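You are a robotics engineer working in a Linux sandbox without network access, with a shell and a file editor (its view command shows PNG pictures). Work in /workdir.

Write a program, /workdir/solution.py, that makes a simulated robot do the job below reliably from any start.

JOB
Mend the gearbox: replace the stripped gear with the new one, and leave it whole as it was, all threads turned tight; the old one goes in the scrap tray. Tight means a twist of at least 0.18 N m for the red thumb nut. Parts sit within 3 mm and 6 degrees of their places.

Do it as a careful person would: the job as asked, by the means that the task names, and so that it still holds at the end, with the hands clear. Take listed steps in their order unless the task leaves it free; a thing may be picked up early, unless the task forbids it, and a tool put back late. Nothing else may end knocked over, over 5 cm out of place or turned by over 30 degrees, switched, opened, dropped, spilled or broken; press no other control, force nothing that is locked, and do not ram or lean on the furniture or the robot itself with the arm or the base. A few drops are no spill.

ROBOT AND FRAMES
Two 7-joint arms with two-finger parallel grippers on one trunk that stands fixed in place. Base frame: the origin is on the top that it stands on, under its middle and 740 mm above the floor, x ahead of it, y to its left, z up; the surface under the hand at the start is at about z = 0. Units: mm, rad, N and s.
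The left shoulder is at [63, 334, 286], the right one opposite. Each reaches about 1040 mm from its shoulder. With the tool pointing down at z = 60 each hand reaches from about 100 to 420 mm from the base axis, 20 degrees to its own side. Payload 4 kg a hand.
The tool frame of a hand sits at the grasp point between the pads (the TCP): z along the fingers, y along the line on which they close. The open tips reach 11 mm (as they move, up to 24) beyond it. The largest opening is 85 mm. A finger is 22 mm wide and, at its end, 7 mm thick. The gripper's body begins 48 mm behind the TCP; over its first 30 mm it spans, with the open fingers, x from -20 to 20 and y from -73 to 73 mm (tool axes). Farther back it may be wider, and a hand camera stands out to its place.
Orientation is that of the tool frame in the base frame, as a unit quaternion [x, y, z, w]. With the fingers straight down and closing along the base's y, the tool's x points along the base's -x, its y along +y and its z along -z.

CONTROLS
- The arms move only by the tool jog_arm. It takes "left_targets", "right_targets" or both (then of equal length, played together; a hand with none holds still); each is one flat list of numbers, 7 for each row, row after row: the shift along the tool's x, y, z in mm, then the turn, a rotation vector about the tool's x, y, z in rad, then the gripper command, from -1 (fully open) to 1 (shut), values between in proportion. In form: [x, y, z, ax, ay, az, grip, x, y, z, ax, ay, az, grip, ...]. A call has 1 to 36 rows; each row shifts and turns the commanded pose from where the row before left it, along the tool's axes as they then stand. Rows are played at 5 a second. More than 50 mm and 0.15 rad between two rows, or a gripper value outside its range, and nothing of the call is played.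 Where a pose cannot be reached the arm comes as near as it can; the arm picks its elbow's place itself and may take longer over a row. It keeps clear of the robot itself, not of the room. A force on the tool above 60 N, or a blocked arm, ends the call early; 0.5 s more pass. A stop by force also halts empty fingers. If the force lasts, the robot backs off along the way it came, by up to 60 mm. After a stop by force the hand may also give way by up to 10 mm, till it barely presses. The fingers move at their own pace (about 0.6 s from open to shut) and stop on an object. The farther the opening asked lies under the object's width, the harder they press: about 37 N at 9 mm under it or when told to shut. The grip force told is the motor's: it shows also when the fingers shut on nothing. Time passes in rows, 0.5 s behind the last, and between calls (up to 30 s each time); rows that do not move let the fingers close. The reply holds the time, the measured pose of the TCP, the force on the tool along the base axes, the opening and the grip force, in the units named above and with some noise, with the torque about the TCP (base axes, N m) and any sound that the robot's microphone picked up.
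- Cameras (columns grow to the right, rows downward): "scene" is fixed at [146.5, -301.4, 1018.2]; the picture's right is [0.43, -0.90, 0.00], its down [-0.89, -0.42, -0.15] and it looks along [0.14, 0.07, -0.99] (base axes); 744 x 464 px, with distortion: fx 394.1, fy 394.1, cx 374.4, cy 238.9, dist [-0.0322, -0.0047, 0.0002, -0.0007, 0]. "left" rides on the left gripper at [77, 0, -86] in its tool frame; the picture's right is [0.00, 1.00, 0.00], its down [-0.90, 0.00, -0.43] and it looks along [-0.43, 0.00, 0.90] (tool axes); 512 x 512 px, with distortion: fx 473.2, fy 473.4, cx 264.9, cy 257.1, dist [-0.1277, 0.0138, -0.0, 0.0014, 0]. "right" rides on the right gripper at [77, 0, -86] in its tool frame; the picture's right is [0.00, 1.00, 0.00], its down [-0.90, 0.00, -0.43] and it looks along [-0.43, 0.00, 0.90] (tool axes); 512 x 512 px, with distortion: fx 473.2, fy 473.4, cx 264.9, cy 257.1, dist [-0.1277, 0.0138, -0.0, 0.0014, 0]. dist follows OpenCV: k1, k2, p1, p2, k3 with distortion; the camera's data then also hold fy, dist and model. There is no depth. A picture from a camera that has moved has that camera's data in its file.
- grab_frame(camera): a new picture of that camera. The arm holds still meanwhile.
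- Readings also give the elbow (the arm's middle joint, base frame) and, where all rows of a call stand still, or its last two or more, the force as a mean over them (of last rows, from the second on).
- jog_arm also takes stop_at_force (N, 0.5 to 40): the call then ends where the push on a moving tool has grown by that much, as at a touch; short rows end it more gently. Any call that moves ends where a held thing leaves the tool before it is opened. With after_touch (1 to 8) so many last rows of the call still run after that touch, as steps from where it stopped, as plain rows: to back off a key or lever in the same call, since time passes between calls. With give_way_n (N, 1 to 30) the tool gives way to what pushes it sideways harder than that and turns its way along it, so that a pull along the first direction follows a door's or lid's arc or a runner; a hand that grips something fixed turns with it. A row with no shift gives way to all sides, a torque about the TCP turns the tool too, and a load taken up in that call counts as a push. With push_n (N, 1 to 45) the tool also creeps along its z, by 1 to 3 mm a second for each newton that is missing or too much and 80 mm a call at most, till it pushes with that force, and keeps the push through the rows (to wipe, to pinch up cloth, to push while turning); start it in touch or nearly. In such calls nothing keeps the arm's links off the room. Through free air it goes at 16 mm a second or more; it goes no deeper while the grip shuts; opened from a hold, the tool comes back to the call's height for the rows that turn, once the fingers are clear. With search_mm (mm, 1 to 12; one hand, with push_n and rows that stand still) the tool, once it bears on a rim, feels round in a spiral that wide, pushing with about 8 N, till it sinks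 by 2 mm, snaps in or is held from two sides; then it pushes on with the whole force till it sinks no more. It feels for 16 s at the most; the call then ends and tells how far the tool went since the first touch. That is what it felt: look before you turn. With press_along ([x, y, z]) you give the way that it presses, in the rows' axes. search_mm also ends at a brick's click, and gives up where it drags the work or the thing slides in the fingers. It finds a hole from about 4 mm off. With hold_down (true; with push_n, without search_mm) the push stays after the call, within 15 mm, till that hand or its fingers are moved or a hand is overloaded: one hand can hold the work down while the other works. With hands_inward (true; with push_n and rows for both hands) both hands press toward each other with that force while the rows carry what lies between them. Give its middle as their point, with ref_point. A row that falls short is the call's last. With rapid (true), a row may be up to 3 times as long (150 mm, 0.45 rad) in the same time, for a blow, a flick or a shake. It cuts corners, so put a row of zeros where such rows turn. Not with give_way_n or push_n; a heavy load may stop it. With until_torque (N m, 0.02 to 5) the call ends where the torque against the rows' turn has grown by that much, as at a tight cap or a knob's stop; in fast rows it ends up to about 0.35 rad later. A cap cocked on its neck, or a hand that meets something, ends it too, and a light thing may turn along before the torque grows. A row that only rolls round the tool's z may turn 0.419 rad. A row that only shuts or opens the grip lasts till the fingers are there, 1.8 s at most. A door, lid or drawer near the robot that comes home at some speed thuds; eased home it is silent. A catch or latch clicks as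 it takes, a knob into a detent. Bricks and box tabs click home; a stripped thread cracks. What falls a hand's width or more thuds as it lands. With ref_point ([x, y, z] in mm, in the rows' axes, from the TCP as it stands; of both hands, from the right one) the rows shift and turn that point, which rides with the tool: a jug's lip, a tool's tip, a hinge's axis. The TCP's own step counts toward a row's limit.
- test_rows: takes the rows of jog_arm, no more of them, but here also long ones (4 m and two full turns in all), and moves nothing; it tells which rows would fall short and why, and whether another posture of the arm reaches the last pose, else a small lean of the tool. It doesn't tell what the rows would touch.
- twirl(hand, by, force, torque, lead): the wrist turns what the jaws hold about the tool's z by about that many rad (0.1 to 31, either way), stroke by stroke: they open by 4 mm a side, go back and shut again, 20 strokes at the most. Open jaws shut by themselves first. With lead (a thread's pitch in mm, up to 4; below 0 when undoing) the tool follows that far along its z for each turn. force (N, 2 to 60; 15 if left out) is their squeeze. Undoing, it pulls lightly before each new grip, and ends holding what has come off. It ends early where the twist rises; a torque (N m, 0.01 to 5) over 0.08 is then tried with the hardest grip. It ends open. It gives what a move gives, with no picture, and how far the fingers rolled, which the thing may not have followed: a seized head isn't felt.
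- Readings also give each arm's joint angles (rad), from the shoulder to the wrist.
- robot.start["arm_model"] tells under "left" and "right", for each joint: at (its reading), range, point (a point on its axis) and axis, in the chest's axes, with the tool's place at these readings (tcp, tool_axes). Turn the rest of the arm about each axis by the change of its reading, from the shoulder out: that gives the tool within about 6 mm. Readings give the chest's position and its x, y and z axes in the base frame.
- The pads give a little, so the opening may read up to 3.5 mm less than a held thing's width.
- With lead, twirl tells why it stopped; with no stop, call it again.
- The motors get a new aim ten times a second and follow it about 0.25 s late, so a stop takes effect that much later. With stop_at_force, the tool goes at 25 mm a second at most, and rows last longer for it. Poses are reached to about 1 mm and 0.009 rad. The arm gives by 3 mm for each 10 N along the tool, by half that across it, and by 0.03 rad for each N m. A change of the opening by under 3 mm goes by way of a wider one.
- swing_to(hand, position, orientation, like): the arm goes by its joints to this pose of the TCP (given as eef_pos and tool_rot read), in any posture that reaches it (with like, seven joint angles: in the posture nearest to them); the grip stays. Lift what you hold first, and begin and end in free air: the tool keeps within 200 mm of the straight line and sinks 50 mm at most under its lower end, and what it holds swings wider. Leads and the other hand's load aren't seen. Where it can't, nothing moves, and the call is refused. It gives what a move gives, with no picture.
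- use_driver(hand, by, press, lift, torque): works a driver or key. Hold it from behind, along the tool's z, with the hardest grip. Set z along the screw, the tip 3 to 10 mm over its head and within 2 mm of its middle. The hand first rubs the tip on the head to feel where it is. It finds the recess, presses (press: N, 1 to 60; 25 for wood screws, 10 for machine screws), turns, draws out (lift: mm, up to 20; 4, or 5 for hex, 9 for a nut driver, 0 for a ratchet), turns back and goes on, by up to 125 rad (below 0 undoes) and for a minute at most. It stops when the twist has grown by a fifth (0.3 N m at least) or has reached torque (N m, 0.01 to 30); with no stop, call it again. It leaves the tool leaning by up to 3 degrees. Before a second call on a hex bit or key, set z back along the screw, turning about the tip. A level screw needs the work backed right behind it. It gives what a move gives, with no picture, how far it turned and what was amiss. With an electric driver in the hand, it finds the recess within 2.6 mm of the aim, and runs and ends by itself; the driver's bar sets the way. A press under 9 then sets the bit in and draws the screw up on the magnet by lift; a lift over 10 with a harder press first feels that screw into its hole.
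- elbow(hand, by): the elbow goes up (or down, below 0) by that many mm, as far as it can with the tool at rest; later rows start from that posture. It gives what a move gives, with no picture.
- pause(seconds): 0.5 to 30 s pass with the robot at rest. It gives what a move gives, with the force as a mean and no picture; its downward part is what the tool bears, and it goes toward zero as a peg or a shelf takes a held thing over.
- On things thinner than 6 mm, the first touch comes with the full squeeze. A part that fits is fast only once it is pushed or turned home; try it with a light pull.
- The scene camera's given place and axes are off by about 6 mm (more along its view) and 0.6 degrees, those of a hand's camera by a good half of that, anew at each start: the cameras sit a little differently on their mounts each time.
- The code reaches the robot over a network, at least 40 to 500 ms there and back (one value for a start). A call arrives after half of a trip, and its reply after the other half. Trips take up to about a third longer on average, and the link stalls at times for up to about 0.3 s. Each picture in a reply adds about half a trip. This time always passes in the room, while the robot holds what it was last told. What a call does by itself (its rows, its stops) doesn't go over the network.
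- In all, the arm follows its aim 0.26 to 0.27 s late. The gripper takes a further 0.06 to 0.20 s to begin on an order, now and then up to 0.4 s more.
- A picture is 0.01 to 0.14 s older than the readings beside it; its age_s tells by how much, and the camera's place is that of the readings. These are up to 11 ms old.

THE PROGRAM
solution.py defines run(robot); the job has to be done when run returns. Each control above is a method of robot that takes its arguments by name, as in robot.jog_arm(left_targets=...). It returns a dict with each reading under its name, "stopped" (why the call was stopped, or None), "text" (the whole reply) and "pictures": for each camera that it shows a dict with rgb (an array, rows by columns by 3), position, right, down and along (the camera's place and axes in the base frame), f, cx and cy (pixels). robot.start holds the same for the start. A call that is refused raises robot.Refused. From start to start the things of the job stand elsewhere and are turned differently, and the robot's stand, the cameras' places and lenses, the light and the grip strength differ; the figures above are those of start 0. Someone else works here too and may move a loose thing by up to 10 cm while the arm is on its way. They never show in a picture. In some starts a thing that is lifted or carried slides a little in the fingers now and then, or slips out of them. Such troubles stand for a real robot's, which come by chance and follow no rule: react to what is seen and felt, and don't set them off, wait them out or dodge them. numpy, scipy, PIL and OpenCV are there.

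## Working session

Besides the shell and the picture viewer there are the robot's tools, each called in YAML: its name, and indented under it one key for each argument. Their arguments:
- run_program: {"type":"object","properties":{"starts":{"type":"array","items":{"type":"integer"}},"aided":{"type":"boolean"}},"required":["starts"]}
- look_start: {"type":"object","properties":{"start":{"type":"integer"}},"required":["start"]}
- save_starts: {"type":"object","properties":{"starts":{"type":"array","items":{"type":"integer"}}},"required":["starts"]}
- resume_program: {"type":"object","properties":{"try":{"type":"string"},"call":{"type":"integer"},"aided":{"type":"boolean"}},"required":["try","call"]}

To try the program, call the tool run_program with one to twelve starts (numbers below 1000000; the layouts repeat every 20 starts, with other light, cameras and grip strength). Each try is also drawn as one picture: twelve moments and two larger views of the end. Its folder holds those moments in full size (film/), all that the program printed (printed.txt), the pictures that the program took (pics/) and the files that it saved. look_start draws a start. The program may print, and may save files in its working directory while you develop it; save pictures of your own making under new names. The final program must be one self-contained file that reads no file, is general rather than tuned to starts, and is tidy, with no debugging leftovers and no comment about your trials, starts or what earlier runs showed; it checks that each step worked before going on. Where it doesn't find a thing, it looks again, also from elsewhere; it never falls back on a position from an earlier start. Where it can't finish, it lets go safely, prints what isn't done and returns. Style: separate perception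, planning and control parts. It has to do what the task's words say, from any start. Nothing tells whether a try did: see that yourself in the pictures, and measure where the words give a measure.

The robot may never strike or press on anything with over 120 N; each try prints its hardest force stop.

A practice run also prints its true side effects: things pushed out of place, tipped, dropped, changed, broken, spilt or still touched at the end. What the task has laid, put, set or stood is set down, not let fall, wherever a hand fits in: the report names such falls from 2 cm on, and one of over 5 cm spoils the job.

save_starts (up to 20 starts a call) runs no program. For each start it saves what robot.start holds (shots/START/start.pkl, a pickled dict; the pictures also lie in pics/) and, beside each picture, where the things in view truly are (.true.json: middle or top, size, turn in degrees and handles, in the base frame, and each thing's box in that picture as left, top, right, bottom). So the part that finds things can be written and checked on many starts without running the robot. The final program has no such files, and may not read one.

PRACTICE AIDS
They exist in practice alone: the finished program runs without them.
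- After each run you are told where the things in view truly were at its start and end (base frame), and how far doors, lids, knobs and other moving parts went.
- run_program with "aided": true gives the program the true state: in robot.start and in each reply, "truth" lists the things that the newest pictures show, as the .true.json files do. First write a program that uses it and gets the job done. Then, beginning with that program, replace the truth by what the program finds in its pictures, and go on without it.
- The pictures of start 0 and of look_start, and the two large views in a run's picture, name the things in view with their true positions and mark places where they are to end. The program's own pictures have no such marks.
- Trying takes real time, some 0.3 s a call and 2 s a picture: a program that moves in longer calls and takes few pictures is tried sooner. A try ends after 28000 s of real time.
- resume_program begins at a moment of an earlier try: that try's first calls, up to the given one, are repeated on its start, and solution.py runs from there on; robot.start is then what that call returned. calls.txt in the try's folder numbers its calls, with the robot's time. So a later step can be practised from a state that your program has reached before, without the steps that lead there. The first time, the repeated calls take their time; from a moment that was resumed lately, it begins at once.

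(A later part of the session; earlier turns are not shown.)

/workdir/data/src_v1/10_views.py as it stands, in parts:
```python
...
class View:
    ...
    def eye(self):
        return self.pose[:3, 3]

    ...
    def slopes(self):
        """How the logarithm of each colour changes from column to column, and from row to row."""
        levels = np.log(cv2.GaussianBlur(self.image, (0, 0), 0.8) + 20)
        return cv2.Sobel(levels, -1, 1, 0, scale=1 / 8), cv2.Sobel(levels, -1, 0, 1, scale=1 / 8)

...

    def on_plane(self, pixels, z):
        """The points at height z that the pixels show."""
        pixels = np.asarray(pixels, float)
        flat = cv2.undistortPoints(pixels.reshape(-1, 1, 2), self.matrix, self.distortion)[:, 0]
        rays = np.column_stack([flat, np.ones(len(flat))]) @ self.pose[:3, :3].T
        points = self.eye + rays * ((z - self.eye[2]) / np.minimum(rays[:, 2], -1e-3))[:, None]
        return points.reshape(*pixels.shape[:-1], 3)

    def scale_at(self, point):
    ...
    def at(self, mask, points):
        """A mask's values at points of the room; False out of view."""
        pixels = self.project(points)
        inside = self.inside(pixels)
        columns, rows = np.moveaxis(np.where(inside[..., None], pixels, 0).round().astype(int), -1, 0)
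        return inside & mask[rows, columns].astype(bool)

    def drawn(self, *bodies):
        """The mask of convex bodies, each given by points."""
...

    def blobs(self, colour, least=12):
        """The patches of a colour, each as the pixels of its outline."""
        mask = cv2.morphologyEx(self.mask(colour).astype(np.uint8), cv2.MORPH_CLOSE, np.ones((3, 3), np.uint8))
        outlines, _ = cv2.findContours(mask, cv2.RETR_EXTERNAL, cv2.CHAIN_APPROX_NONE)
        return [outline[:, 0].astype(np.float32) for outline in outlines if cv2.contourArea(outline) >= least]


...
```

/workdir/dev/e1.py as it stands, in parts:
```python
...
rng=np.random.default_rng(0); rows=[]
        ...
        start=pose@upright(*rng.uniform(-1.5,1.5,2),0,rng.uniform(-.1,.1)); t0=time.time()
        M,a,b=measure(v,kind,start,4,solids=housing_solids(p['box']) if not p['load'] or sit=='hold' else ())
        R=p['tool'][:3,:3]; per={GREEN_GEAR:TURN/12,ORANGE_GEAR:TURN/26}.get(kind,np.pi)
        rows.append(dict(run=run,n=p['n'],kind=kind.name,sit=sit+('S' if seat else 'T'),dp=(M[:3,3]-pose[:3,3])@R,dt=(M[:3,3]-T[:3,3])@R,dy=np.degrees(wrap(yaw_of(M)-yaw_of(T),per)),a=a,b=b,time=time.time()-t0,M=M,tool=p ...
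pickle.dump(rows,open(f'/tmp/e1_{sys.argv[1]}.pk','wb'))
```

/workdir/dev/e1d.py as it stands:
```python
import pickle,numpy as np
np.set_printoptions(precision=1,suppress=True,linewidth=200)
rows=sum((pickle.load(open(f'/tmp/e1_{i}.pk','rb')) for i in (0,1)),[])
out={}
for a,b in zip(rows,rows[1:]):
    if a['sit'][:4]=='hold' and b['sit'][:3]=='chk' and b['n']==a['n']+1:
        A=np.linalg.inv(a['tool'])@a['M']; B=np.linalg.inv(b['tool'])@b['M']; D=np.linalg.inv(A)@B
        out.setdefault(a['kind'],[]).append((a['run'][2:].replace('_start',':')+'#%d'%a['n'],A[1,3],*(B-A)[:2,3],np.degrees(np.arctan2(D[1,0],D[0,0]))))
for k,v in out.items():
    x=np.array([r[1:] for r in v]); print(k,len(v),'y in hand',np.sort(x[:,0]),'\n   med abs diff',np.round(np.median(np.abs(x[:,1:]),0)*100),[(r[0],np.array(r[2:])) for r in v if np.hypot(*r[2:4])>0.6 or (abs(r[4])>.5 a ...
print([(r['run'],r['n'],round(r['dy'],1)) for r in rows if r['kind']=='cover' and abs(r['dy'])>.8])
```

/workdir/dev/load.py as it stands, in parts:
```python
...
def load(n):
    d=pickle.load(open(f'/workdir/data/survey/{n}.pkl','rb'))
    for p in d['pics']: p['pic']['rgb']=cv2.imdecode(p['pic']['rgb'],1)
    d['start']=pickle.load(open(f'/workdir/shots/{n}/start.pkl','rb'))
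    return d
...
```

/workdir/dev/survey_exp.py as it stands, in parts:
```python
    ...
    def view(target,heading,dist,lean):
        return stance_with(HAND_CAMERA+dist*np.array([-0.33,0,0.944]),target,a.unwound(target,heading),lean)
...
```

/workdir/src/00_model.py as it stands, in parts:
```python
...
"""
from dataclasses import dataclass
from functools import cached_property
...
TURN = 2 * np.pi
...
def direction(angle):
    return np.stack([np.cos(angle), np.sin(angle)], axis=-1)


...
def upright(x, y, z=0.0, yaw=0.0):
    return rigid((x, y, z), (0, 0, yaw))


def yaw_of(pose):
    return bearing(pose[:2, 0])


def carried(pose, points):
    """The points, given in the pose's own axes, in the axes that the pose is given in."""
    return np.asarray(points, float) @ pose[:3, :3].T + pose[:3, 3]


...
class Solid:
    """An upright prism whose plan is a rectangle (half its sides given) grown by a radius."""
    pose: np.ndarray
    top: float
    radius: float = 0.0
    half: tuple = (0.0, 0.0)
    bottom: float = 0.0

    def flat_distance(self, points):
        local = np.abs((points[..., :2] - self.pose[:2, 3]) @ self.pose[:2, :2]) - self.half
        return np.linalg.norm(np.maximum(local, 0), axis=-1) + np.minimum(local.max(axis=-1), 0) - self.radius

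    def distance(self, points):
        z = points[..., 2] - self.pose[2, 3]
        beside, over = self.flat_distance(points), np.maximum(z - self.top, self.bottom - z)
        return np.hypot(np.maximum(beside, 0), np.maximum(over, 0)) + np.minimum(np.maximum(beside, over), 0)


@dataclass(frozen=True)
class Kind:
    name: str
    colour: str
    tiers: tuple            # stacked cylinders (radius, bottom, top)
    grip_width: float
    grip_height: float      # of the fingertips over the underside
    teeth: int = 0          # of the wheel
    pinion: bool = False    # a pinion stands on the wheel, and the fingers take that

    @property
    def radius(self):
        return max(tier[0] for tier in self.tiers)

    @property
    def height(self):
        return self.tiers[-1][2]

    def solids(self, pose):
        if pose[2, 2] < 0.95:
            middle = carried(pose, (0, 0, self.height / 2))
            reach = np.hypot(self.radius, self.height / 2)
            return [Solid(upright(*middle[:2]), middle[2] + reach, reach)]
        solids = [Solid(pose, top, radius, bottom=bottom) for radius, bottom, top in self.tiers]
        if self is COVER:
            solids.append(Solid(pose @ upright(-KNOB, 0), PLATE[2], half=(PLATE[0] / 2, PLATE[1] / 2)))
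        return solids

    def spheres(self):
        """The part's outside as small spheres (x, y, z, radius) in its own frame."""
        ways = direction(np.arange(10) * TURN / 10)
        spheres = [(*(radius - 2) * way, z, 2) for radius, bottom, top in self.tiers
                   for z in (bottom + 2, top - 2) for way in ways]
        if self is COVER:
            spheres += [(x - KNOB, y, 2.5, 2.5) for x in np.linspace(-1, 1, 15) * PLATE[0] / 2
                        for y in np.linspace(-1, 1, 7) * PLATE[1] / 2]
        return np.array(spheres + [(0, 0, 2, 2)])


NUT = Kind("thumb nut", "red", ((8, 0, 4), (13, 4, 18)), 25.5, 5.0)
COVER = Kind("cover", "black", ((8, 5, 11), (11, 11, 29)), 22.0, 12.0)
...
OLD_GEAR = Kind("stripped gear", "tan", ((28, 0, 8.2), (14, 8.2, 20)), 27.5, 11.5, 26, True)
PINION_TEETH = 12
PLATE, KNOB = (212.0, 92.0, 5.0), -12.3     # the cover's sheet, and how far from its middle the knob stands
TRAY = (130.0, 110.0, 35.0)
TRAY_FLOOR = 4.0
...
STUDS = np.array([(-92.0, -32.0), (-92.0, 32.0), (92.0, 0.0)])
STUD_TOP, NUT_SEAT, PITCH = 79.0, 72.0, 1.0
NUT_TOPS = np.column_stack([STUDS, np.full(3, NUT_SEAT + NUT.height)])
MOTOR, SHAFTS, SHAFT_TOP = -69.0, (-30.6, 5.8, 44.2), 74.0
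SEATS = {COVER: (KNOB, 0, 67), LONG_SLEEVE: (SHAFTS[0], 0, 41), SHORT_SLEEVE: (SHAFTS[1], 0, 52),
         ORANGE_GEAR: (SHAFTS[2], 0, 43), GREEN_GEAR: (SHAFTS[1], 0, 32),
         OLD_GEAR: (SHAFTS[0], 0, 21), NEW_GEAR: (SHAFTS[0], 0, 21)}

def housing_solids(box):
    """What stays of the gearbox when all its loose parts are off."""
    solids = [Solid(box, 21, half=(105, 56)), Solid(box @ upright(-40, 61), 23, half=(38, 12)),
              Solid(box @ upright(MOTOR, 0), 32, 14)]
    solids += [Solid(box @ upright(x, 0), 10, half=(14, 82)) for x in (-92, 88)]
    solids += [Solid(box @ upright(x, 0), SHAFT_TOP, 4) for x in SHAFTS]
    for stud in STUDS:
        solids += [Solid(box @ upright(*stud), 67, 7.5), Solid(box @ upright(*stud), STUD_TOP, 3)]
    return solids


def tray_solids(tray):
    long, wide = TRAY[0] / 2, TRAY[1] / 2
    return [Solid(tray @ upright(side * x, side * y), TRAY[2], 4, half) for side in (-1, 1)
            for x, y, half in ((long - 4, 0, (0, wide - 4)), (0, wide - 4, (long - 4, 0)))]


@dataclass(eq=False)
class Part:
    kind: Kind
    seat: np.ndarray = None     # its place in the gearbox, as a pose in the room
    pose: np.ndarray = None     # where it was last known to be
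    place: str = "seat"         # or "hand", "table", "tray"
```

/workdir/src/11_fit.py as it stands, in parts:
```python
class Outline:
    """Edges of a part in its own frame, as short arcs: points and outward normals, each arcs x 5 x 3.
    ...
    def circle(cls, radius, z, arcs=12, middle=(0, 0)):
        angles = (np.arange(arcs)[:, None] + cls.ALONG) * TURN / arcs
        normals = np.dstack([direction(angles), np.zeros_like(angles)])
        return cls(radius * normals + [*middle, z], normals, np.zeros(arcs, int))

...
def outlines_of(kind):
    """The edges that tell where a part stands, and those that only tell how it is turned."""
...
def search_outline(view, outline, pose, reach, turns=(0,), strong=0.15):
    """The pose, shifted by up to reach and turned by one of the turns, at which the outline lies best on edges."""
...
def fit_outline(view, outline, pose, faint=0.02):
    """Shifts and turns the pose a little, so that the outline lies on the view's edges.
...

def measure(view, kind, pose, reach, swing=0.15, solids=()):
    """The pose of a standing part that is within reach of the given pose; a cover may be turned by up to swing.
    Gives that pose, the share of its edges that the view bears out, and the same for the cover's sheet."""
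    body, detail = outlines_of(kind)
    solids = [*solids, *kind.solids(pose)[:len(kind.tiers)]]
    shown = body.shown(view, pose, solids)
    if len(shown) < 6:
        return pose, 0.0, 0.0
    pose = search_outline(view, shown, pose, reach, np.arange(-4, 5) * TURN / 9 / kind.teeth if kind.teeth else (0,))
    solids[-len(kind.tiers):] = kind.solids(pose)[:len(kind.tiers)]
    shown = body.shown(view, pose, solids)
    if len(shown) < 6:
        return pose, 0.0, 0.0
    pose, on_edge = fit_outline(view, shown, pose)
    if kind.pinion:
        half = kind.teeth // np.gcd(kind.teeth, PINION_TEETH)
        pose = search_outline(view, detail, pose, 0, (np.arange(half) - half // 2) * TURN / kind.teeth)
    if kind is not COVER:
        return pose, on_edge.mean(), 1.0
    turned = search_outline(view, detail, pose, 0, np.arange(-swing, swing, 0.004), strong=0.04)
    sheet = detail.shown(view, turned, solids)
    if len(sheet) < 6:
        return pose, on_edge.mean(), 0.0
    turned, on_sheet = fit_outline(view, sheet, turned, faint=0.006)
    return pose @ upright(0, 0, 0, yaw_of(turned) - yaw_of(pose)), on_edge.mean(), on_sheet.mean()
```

View /workdir/dev/a.png

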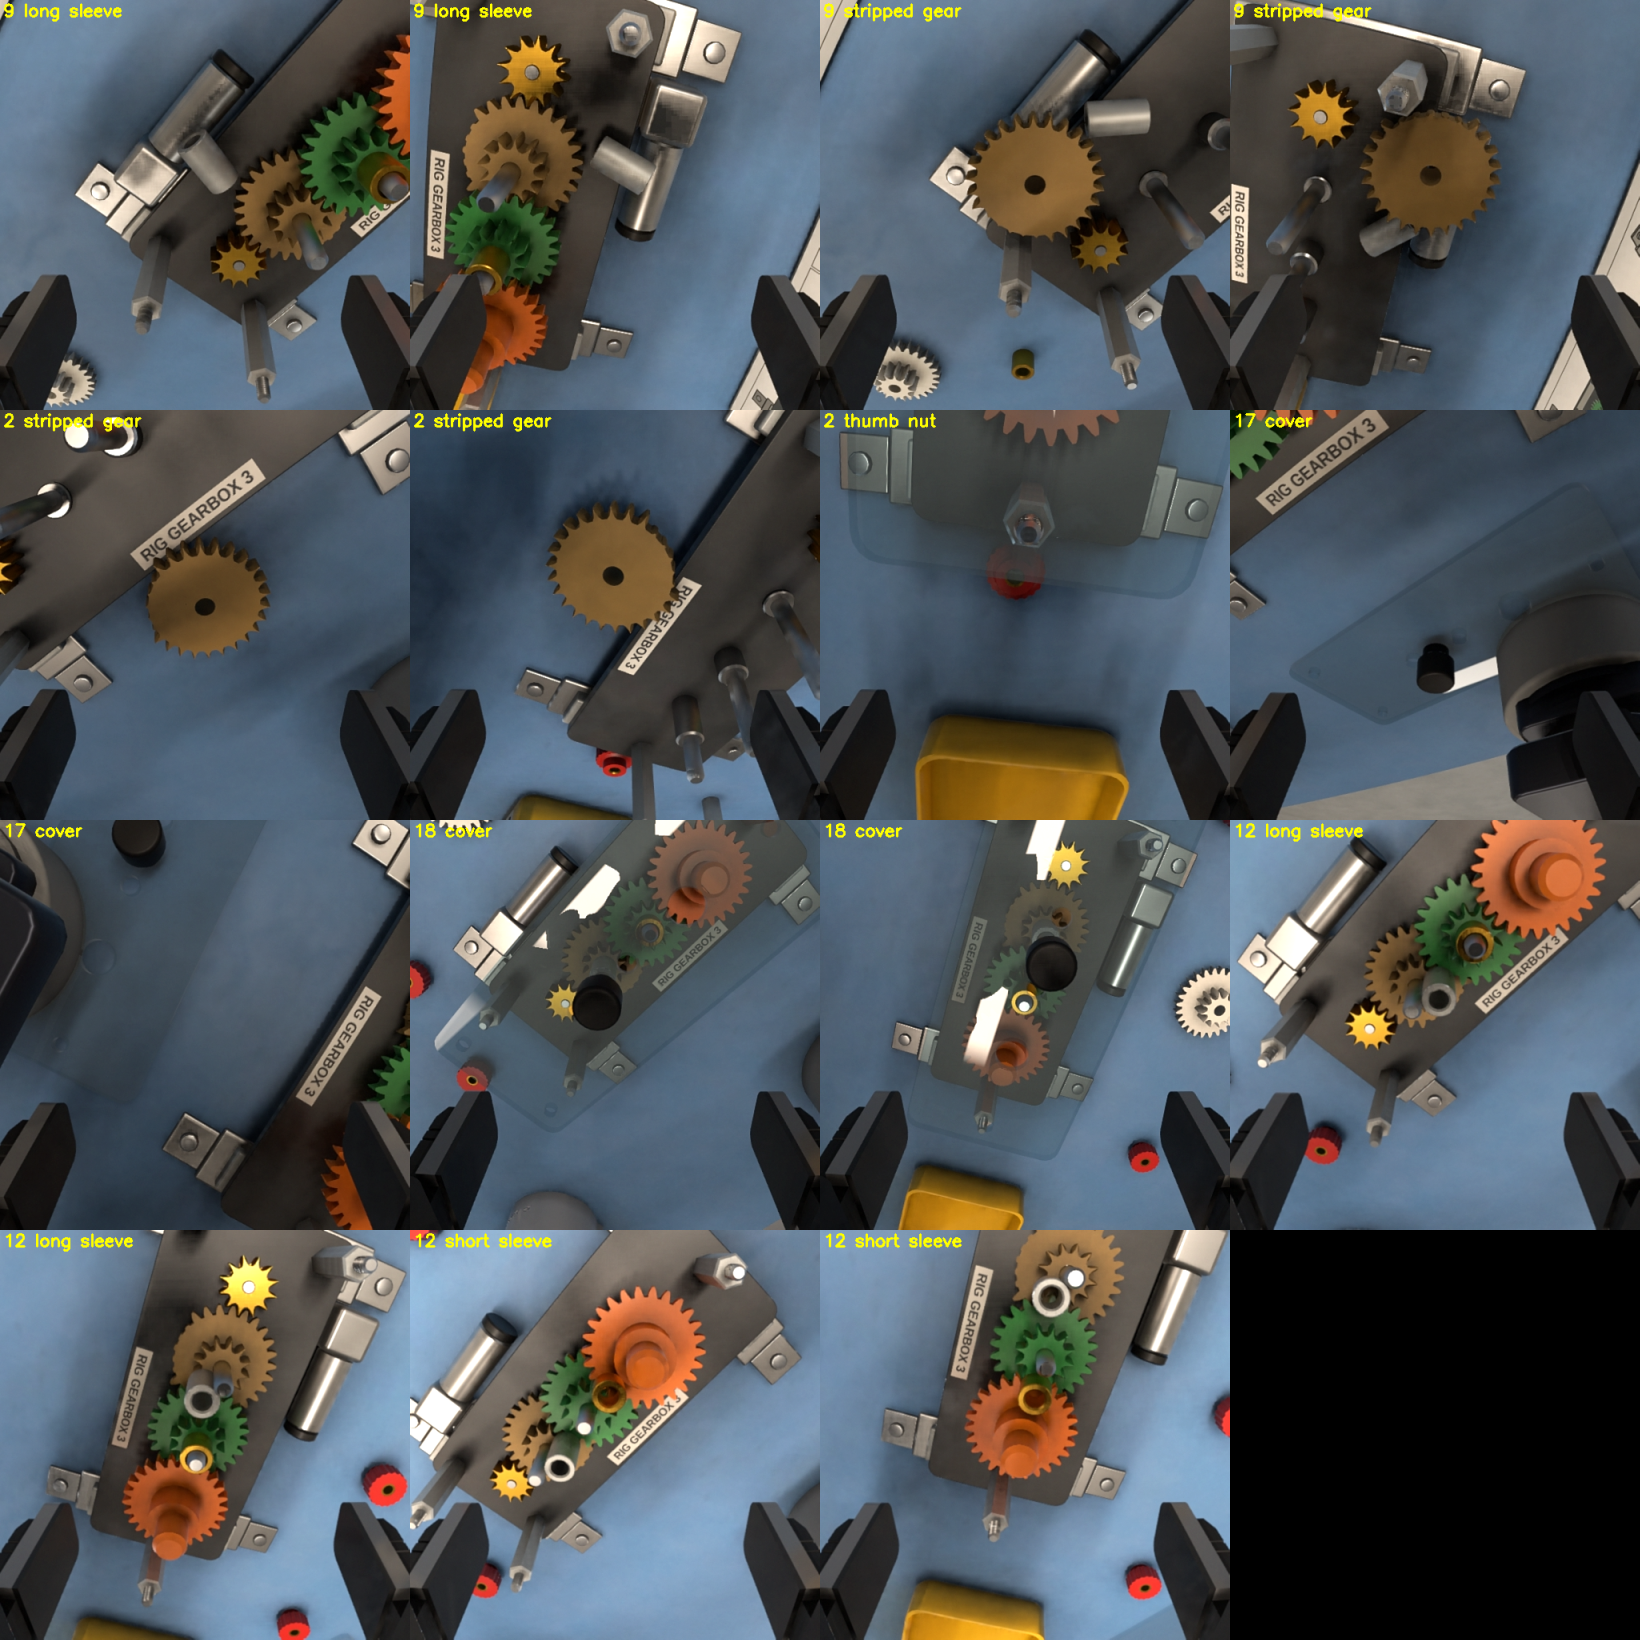

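```bash
cd /workdir; python3 - <<'E'
s=open('src/00_model.py').read()
s=s.replace('''    bottom: float = 0.0

    def flat_distance''','''    bottom: float = 0.0
    colour: str = None

    def corners(self):
        ways = direction((np.arange(16) + 0.5) * TURN / 16)
        plan = self.radius * ways + np.sign(ways) * self.half
        return carried(self.pose, [(*point, z) for point in plan for z in (self.bottom, self.top)])

    def flat_distance''')
a=s.index('@dataclass(frozen=True)'); b=s.index('PINION_TEETH = 12')
s=s[:a]+'''@dataclass(frozen=True)
class Kind:
    name: str
    colour: str
    tiers: tuple            # stacked cylinders (radius, bottom, top)
    grip_width: float
    grip_height: float      # of the fingertips over the underside
    teeth: int = 0          # of the wheel
    pinion: bool = False    # a pinion stands on the wheel, and the fingers take that

    @property
    def radius(self):
        return max(self.tiers)[0]

    @property
    def height(self):
        return self.tiers[-1][2]

    @property
    def reach(self):
        """From its middle to its farthest edge."""
        return np.hypot(self.radius, self.height / 2)

    @property
    def reversible(self):
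        return len(self.tiers) == 1

    def middle(self, pose):
        return carried(pose, (0, 0, self.height / 2))

    def rims(self, count):
        """Points on the upper and lower rim of each tier, in the part's own frame."""
        ways = direction(np.arange(count) * TURN / count)
        return np.array([(*radius * way, z) for radius, *ends in self.tiers for z in ends for way in ways])

    def solids(self, pose):
        if tilt_of(pose) > STANDING:
            top = carried(pose, self.rims(12))[:, 2].max()
            return [Solid(upright(*self.middle(pose)[:2]), top, self.reach, colour=self.colour)]
        solids = [Solid(pose, top, radius, bottom=bottom, colour=self.colour) for radius, bottom, top in self.tiers]
        if self is COVER:
            solids.append(Solid(pose @ upright(-KNOB, 0), PLATE[2], half=(PLATE[0] / 2, PLATE[1] / 2)))
        return solids

    def spheres(self):
        """The part's outside as small spheres (x, y, z, radius) in its own frame."""
        ways = direction(np.arange(10) * TURN / 10)
        spheres = [(*(radius - 2) * way, z, 2) for radius, bottom, top in self.tiers
                   for z in (bottom + 2, top - 2) for way in ways]
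        if self is COVER:
            spheres += [(x - KNOB, y, 2.5, 2.5) for x in np.linspace(-1, 1, 15) * PLATE[0] / 2
                        for y in np.linspace(-1, 1, 7) * PLATE[1] / 2]
        return np.array(spheres + [(0, 0, 2, 2)])


NUT = Kind("thumb nut", "red", ((8, 0, 4), (13, 4, 18)), 25.5, 5.0)
COVER = Kind("cover", "black", ((8, 5, 11), (11, 11, 29)), 22.0, 12.0)
LONG_SLEEVE = Kind("long sleeve", "pale", ((7.5, 0, 25.5),), 15.0, 10.0)
SHORT_SLEEVE = Kind("short sleeve", "brass", ((7.5, 0, 14.5),), 15.0, 3.0)
ORANGE_GEAR = Kind("orange gear", "orange", ((28, 0, 8.2), (13, 8.2, 24), (8, 24, 42)), 16.0, 26.0, 26)
GREEN_GEAR = Kind("green gear", "green", ((26, 0, 8.2), (14, 8.2, 20)), 27.5, 11.5, 24, True)
NEW_GEAR = Kind("new gear", "pale", ((28, 0, 8.2), (14, 8.2, 20)), 27.5, 11.5, 26, True)
OLD_GEAR = Kind("stripped gear", "brass", ((28, 0, 8.2), (14, 8.2, 20)), 27.5, 11.5, 26, True)
STANDING = 0.3          # a part that is tilted by less than this is taken as one that stands
'''+s[b:]
s=s.replace('''def carried(pose''','''def tilt_of(pose):
    return np.arccos(np.clip(pose[2, 2], -1, 1))


def carried(pose''')
a=s.index('def housing_solids'); b=s.index('@dataclass(eq=False)')
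s=s[:a]+'''def housing_solids(box):
    """What stays of the gearbox when all its loose parts are off."""
    solids = [Solid(box, 20, half=(105, 50)), Solid(box @ upright(MOTOR, 0), 32, 14, bottom=20, colour="brass")]
    steel = [Solid(box @ upright(-40, 61), 23, half=(38, 12)), Solid(box @ upright(-108, 0), 14, half=(5, 56))]
    steel += [Solid(box @ upright(x, y), 10, half=(14, 17)) for x in (-92, 88) for y in (-65, 65)]
    steel += [Solid(box @ upright(x, 0), SHAFT_TOP, 4, bottom=20) for x in SHAFTS]
    for stud in STUDS:
        steel += [Solid(box @ upright(*stud), 67, 7.5, bottom=20), Solid(box @ upright(*stud), STUD_TOP, 3, bottom=67)]
    return solids + [replace(solid, colour="pale") for solid in steel]


def tray_solids(tray):
    long, wide = TRAY[0] / 2, TRAY[1] / 2
    walls = [Solid(tray @ upright(side * x, side * y), TRAY[2], 4, half, colour="brass") for side in (-1, 1)
             for x, y, half in ((long - 4, 0, (0, wide - 4)), (0, wide - 4, (long - 4, 0)))]
    return walls + [Solid(tray, TRAY_FLOOR, half=(long, wide), colour="brass")]


@dataclass(eq=False)
class Part:
    kind: Kind
    seat: np.ndarray            # its place in the gearbox, as a pose in the room
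    pose: np.ndarray = None     # where it was last known to be
    place: str = "seat"         # or "table", "tray", "hand", "astray" (fallen or perched), "lost"
    turned: float = 0.0         # how far a nut has been undone

    @property
    def name(self):
        return self.kind.name
'''
s=s.replace('from dataclasses import dataclass','from dataclasses import dataclass, replace').replace('(-30.6, 5.8, 44.2), 74.0','(-30.6, 5.8, 44.3), 72.0')
open('src/00_model.py','w').write(s)

s=open('src/10_views.py').read()
a=s.index('    def blobs(')
s=s[:a]+'''    def blobs(self, colour, least=12, besides=()):
        """The patches of a colour that the solids don't account for, each as the pixels of its outline."""
        known = self.drawn(*(solid.corners() for solid in besides)).astype(np.uint8)
        square = np.ones((3, 3), np.uint8)
        mask = (self.mask(colour) & (cv2.dilate(known, square, iterations=2) == 0)).astype(np.uint8)
        mask = cv2.morphologyEx(cv2.morphologyEx(mask, cv2.MORPH_CLOSE, square), cv2.MORPH_OPEN, square)
        outlines, _ = cv2.findContours(mask, cv2.RETR_EXTERNAL, cv2.CHAIN_APPROX_NONE)
        return [outline[:, 0].astype(np.float32) for outline in outlines if cv2.contourArea(outline) >= least]


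def colour_mask(image, colour):
    smooth = cv2.GaussianBlur(image, (0, 0), 1.5 if colour == "table" else 0.8)
    red, green, blue = np.moveaxis(np.log(smooth + 4), 2, 0)
    redness, yellowness, level = red - green, green - blue, smooth.max(axis=2)
    warmth = redness + yellowness
    if colour == "table":
        return (warmth < -0.16) & (warmth > -0.62) & (np.abs(yellowness - redness - 0.03) < 0.12) & (level > 38)
    if colour == "red":
        return (redness > 0.3 + np.maximum(2 * yellowness, -0.1)) & (level > 22)
    if colour == "orange":
        return (redness > 0.4 + 0.15 * np.maximum(yellowness, 0)) & (yellowness > 0.3 * redness - 0.1) & (level > 30)
    if colour == "yellow":
        return (redness > 0.1) & (redness < 0.55) & (yellowness > 0.55) & (level > 40)
    if colour == "brass":
        return (redness > -0.1) & (redness < 0.4 + 0.15 * yellowness) & (yellowness > 0.2 + 0.4 * redness) & (level > 14)
    if colour == "green":
        return (yellowness - redness > 0.4) & (redness < -0.15) & (level > 14)
    if colour == "pale":
        return (warmth > -0.14) & (warmth < 0.36) & (np.abs(yellowness - redness) < 0.15) & (level > 0.8 * np.median(level) + 25 * (warmth > 0.12))
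    if colour == "black":
        return (level < 0.5 * np.median(level)) & (np.abs(warmth) < 0.6) & (np.abs(yellowness - redness) < 0.3)
    raise ValueError(colour)
'''
s=s.replace('''        return cv2.Sobel(levels, -1, 1, 0, scale=1 / 8), cv2.Sobel(levels, -1, 0, 1, scale=1 / 8)''',
'''        free = ~self.mask("fingers")[..., None]
        return cv2.Sobel(levels, -1, 1, 0, scale=1 / 8) * free, cv2.Sobel(levels, -1, 0, 1, scale=1 / 8) * free''')
s=s.replace('''    def on_plane(self, pixels, z):
        """The points at height z that the pixels show."""
        pixels = np.asarray(pixels, float)
        flat = cv2.undistortPoints(pixels.reshape(-1, 1, 2), self.matrix, self.distortion)[:, 0]
        rays = np.column_stack([flat, np.ones(len(flat))]) @ self.pose[:3, :3].T
        points = self.eye + rays * ((z - self.eye[2]) / np.minimum(rays[:, 2], -1e-3))[:, None]
        return points.reshape(*pixels.shape[:-1], 3)
''','''    def on_plane(self, pixels, z):
        """The points at height z that the pixels show."""
        flat = cv2.undistortPoints(np.reshape(pixels, (-1, 1, 2)).astype(float), self.matrix, self.distortion)[:, 0]
        rays = np.column_stack([flat, np.ones(len(flat))]) @ self.pose[:3, :3].T
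        return self.eye + rays * ((z - self.eye[2]) / np.minimum(rays[:, 2], -1e-3))[:, None]
''')
open('src/10_views.py','w').write(s)

s=open('src/11_fit.py').read()
a=s.index('def measure(')
s=s[:a]+'''def measure(view, kind, pose, reach, solids=(), swing=0.15):
    """The pose of a standing part that is within reach of the given pose, or None if the view shows none.
    The solids may hide some of it. A gear may be turned any way, a cover by up to swing."""
    body, detail = outlines_of(kind)

    def shown(outline, pose):
        return outline.shown(view, pose, [*solids, *kind.solids(pose)[:len(kind.tiers)]])

    arcs = shown(body, pose)
    if len(arcs) < 6:
        return None
    pose = search_outline(view, arcs, pose, reach, np.arange(-4, 5) * TURN / 9 / kind.teeth if kind.teeth else (0,))
    arcs = shown(body, pose)
    if len(arcs) < 6:
        return None
    fitted, on_edge = fit_outline(view, arcs, pose)
    pose = fitted if kind.teeth else pose @ upright(*(np.linalg.inv(pose) @ fitted)[:2, 3])
    face = shown(Outline.circle(0.75 * kind.radius + 0.6, max(kind.tiers)[2], 24), pose)
    coloured = view.at(view.mask(kind.colour), carried(pose, face.points)).mean() if len(face) else 0
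    STATS[:] = [on_edge.mean(), coloured, 1]
    if kind.pinion:
        count = kind.teeth // np.gcd(kind.teeth, PINION_TEETH)
        pose = search_outline(view, detail, pose, 0, (np.arange(count) - count // 2) * TURN / kind.teeth)
    if kind is COVER:
        turned = search_outline(view, detail, pose, 0, np.arange(-swing, swing, 0.008), strong=0.04)
        turned = search_outline(view, detail, turned, 1.5, np.arange(-0.04, 0.041, 0.004), strong=0.04)
        arcs = shown(detail, turned)
        if len(arcs) < 6:
            return None
        turned, on_edge = fit_outline(view, arcs, turned, faint=0.006)
        STATS[2] = on_edge.mean()
        pose = pose @ upright(0, 0, 0, yaw_of(turned) - yaw_of(pose))
    return pose
STATS=[0,0,0]
'''
open('src/11_fit.py','w').write(s)
s=open('dev/e1.py').read()
s=s.replace("M,a,b=measure(v,kind,start,4,solids=housing_solids(p['box']) if not p['load'] or sit=='hold' else ())","""sol=housing_solids(p['box']) if not p['load'] or sit=='hold' else ()
        M=measure(v,kind,start,4,sol); a,c,b=STATS
        if M is None: print('none',run,p['n']); continue
        if not p['load']:
            for k2,q in [(kind,pose@upright(0,0,0)@upright(*(rng.uniform(8,45)*direction(rng.uniform(0,7)))))]+[(k2,p['box']@upright(*SEATS[k2])) for k2 in (LONG_SLEEVE,SHORT_SLEEVE) if seat and kind in (GREEN_GEAR,NEW_GEAR,ORANGE_GEAR)]:
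                if measure(v,k2,q,4 if k2 is kind else 1.5,sol) is not None: neg.append((k2.name,k2 is kind,*STATS))""")
s=s.replace("rows=[]","rows=[]; neg=[]").replace("a=a,b=b,","a=a,b=b,c=c,")+"pickle.dump(neg,open(f'/tmp/neg_{sys.argv[1]}.pk','wb'))\n"
open('dev/e1.py','w').write(s)
open('dev/e1s.py','w').write('''import pickle,numpy as np
np.set_printoptions(precision=2,suppress=True,linewidth=200)
rows,neg=(sum((pickle.load(open(f'/tmp/{f}_{i}.pk','rb')) for i in (0,1)),[]) for f in ('e1','neg'))
for k in sorted({r['kind'] for r in rows}):
  for ss in (('hoverS','afterS'),('hoverT','afterT'),('holdS','chkT','holdT','chkS')):
    R=[r for r in rows if r['kind']==k and r['sit'] in ss]
    if not R: continue
    dp=np.array([r['dp'][:2] for r in R]); dy=np.array([r['dy'] for r in R]); a,b,c=(np.sort([r[x] for r in R]) for x in 'abc')
    print('%-13s %-6s %2d'%(k,ss[0],len(R)),'dp',np.median(dp,0),'share',a[[0,1,len(a)//2]],'col',c[[0,1,len(a)//2]],'b %s yaw %s'%(b[[0,1,len(a)//2]],np.sort(np.abs(dy))[-4:]) if k=='cover' else '')
  for same in (True,False):
    N=np.array([n[2:] for n in neg if n[0]==k and n[1]==same])
    if len(N): print('      neg',same,len(N),N[np.argsort(-N[:,0])[:4],:2].ravel())
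''')
E
cd dev; export OMP_NUM_THREADS=1; (python3 e1.py 0 & python3 e1.py 1; wait); python3 e1s.py; python3 e1d.py | sed 's/array//g' | head -2
```

```text
cover         hoverS 17 dp [0.44 0.68] share [0.86 0.86 0.9 ] col [0.99 1.   1.  ] b [0.76 0.8  1.  ] yaw [0.07 0.19 0.25 0.32]
cover         hoverT 19 dp [-0.26 -0.13] share [0.8  0.8  0.86] col [1. 1. 1.] b [0.81 0.88 0.96] yaw [0.34 0.39 0.4  0.45]
cover         holdS  38 dp [-0.09 -0.19] share [0.5  0.5  0.58] col [0.96 0.97 1.  ] b [0.75 0.82 1.  ] yaw [0.33 0.37 0.4  0.44]
      neg True 36 [0.71 0.   0.56 0.   0.5  0.   0.48 0.42]
green gear    hoverS 18 dp [-0.04 -0.07] share [0.89 0.95 0.98] col [1. 1. 1.] 
green gear    hoverT 18 dp [-0.1  -0.16] share [0.95 0.95 1.  ] col [1. 1. 1.] 
green gear    holdS  37 dp [-0.18 -0.18] share [0.7  0.76 0.9 ] col [0.82 0.91 1.  ] 
      neg True 36 [0.52 0.1  0.45 0.41 0.45 0.48 0.44 0.7 ]
long sleeve   hoverS 19 dp [-0.02  0.03] share [0.7  0.81 0.92] col [0.   0.02 0.66] 
long sleeve   hoverT 21 dp [ 0.18 -0.36] share [0.73 0.83 0.93] col [0.   0.52 0.94] 
long sleeve   holdS  40 dp [-0.1  -0.17] share [0.67 0.7  0.83] col [0. 0. 0.] 
      neg True 40 [0.54 0.15 0.52 0.   0.48 0.16 0.48 0.  ]
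      neg False 38 [0.7  0.   0.64 0.   0.6  0.   0.58 0.  ]
new gear      hoverS  8 dp [-0.4  -0.14] share [0.93 0.96 0.98] col [0.94 0.95 1.  ] 
new gear      hoverT  9 dp [-0.09 -0.14] share [0.98 1.   1.  ] col [0.92 1.   1.  ] 
new gear      holdS  16 dp [-0.6  -0.12] share [0.88 0.9  0.98] col [0.1 0.2 0.5] 
      neg True 17 [0.34 0.31 0.33 0.5  0.31 0.47 0.3  0.25]
orange gear   hoverS 19 dp [-0.02 -0.02] share [0.88 0.89 0.94] col [1. 1. 1.] 
orange gear   hoverT 19 dp [ 0.02 -0.28] share [0.94 0.94 0.98] col [1. 1. 1.] 
orange gear   holdS  37 dp [-0.11 -0.08] share [0.74 0.78 0.92] col [1. 1. 1.] 
      neg True 38 [0.48 0.43 0.42 0.62 0.38 0.44 0.34 0.98]
short sleeve  hoverS 19 dp [0.04 0.06] share [0.81 0.88 1.  ] col [1. 1. 1.] 
short sleeve  hoverT 18 dp [-0.2  -0.12] share [0.67 0.77 0.93] col [1. 1. 1.] 
short sleeve  holdS  37 dp [-0.15 -0.21] share [0.65 0.65 0.88] col [0.02 0.24 1.  ] 
      neg True 37 [0.6  0.31 0.6  0.36 0.58 0.66 0.56 0.  ]
      neg False 45 [0.67 0.13 0.65 0.21 0.58 0.07 0.58 0.04]
stripped gear hoverS 11 dp [ 0.03 -0.07] share [0.74 0.75 0.79] col [0.98 0.99 1.  ] 
stripped gear hoverT 10 dp [-0.2  -0.52] share [0.78 0.83 0.84] col [1. 1. 1.] 
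stripped gear holdS  21 dp [ 0.06 -0.11] share [0.72 0.77 0.9 ] col [0.9 1.  1. ] 
      neg True 21 [0.41 0.56 0.39 0.36 0.37 0.33 0.34 1.  ]
thumb nut     hoverS 11 dp [ 0.33 -0.76] share [1. 1. 1.] col [1. 1. 1.] 
thumb nut     hoverT 53 dp [ 0.15 -0.13] share [0.42 0.75 1.  ] col [1. 1. 1.] 
thumb nut     holdS  107 dp [ 0.02 -0.09] share [0.88 0.88 1.  ] col [0.55 0.63 0.9 ] 
      neg True 61 [0.62 0.31 0.54 0.   0.5  0.29 0.46 0.  ]
cover 19 y in hand [-1.  -0.8 -0.7 -0.7 -0.6 -0.3 -0.3 -0.3 -0.3 -0.2 -0.2  0.   0.1  0.2  0.2  0.2  0.3  0.8  0.9] 
   med abs diff [13.  5.  3.] [('5:1#44', ([-0.8, -0.1, -0.1])), ('5:1#92', ([ 1.8,  0.1, -3.6]))]
```

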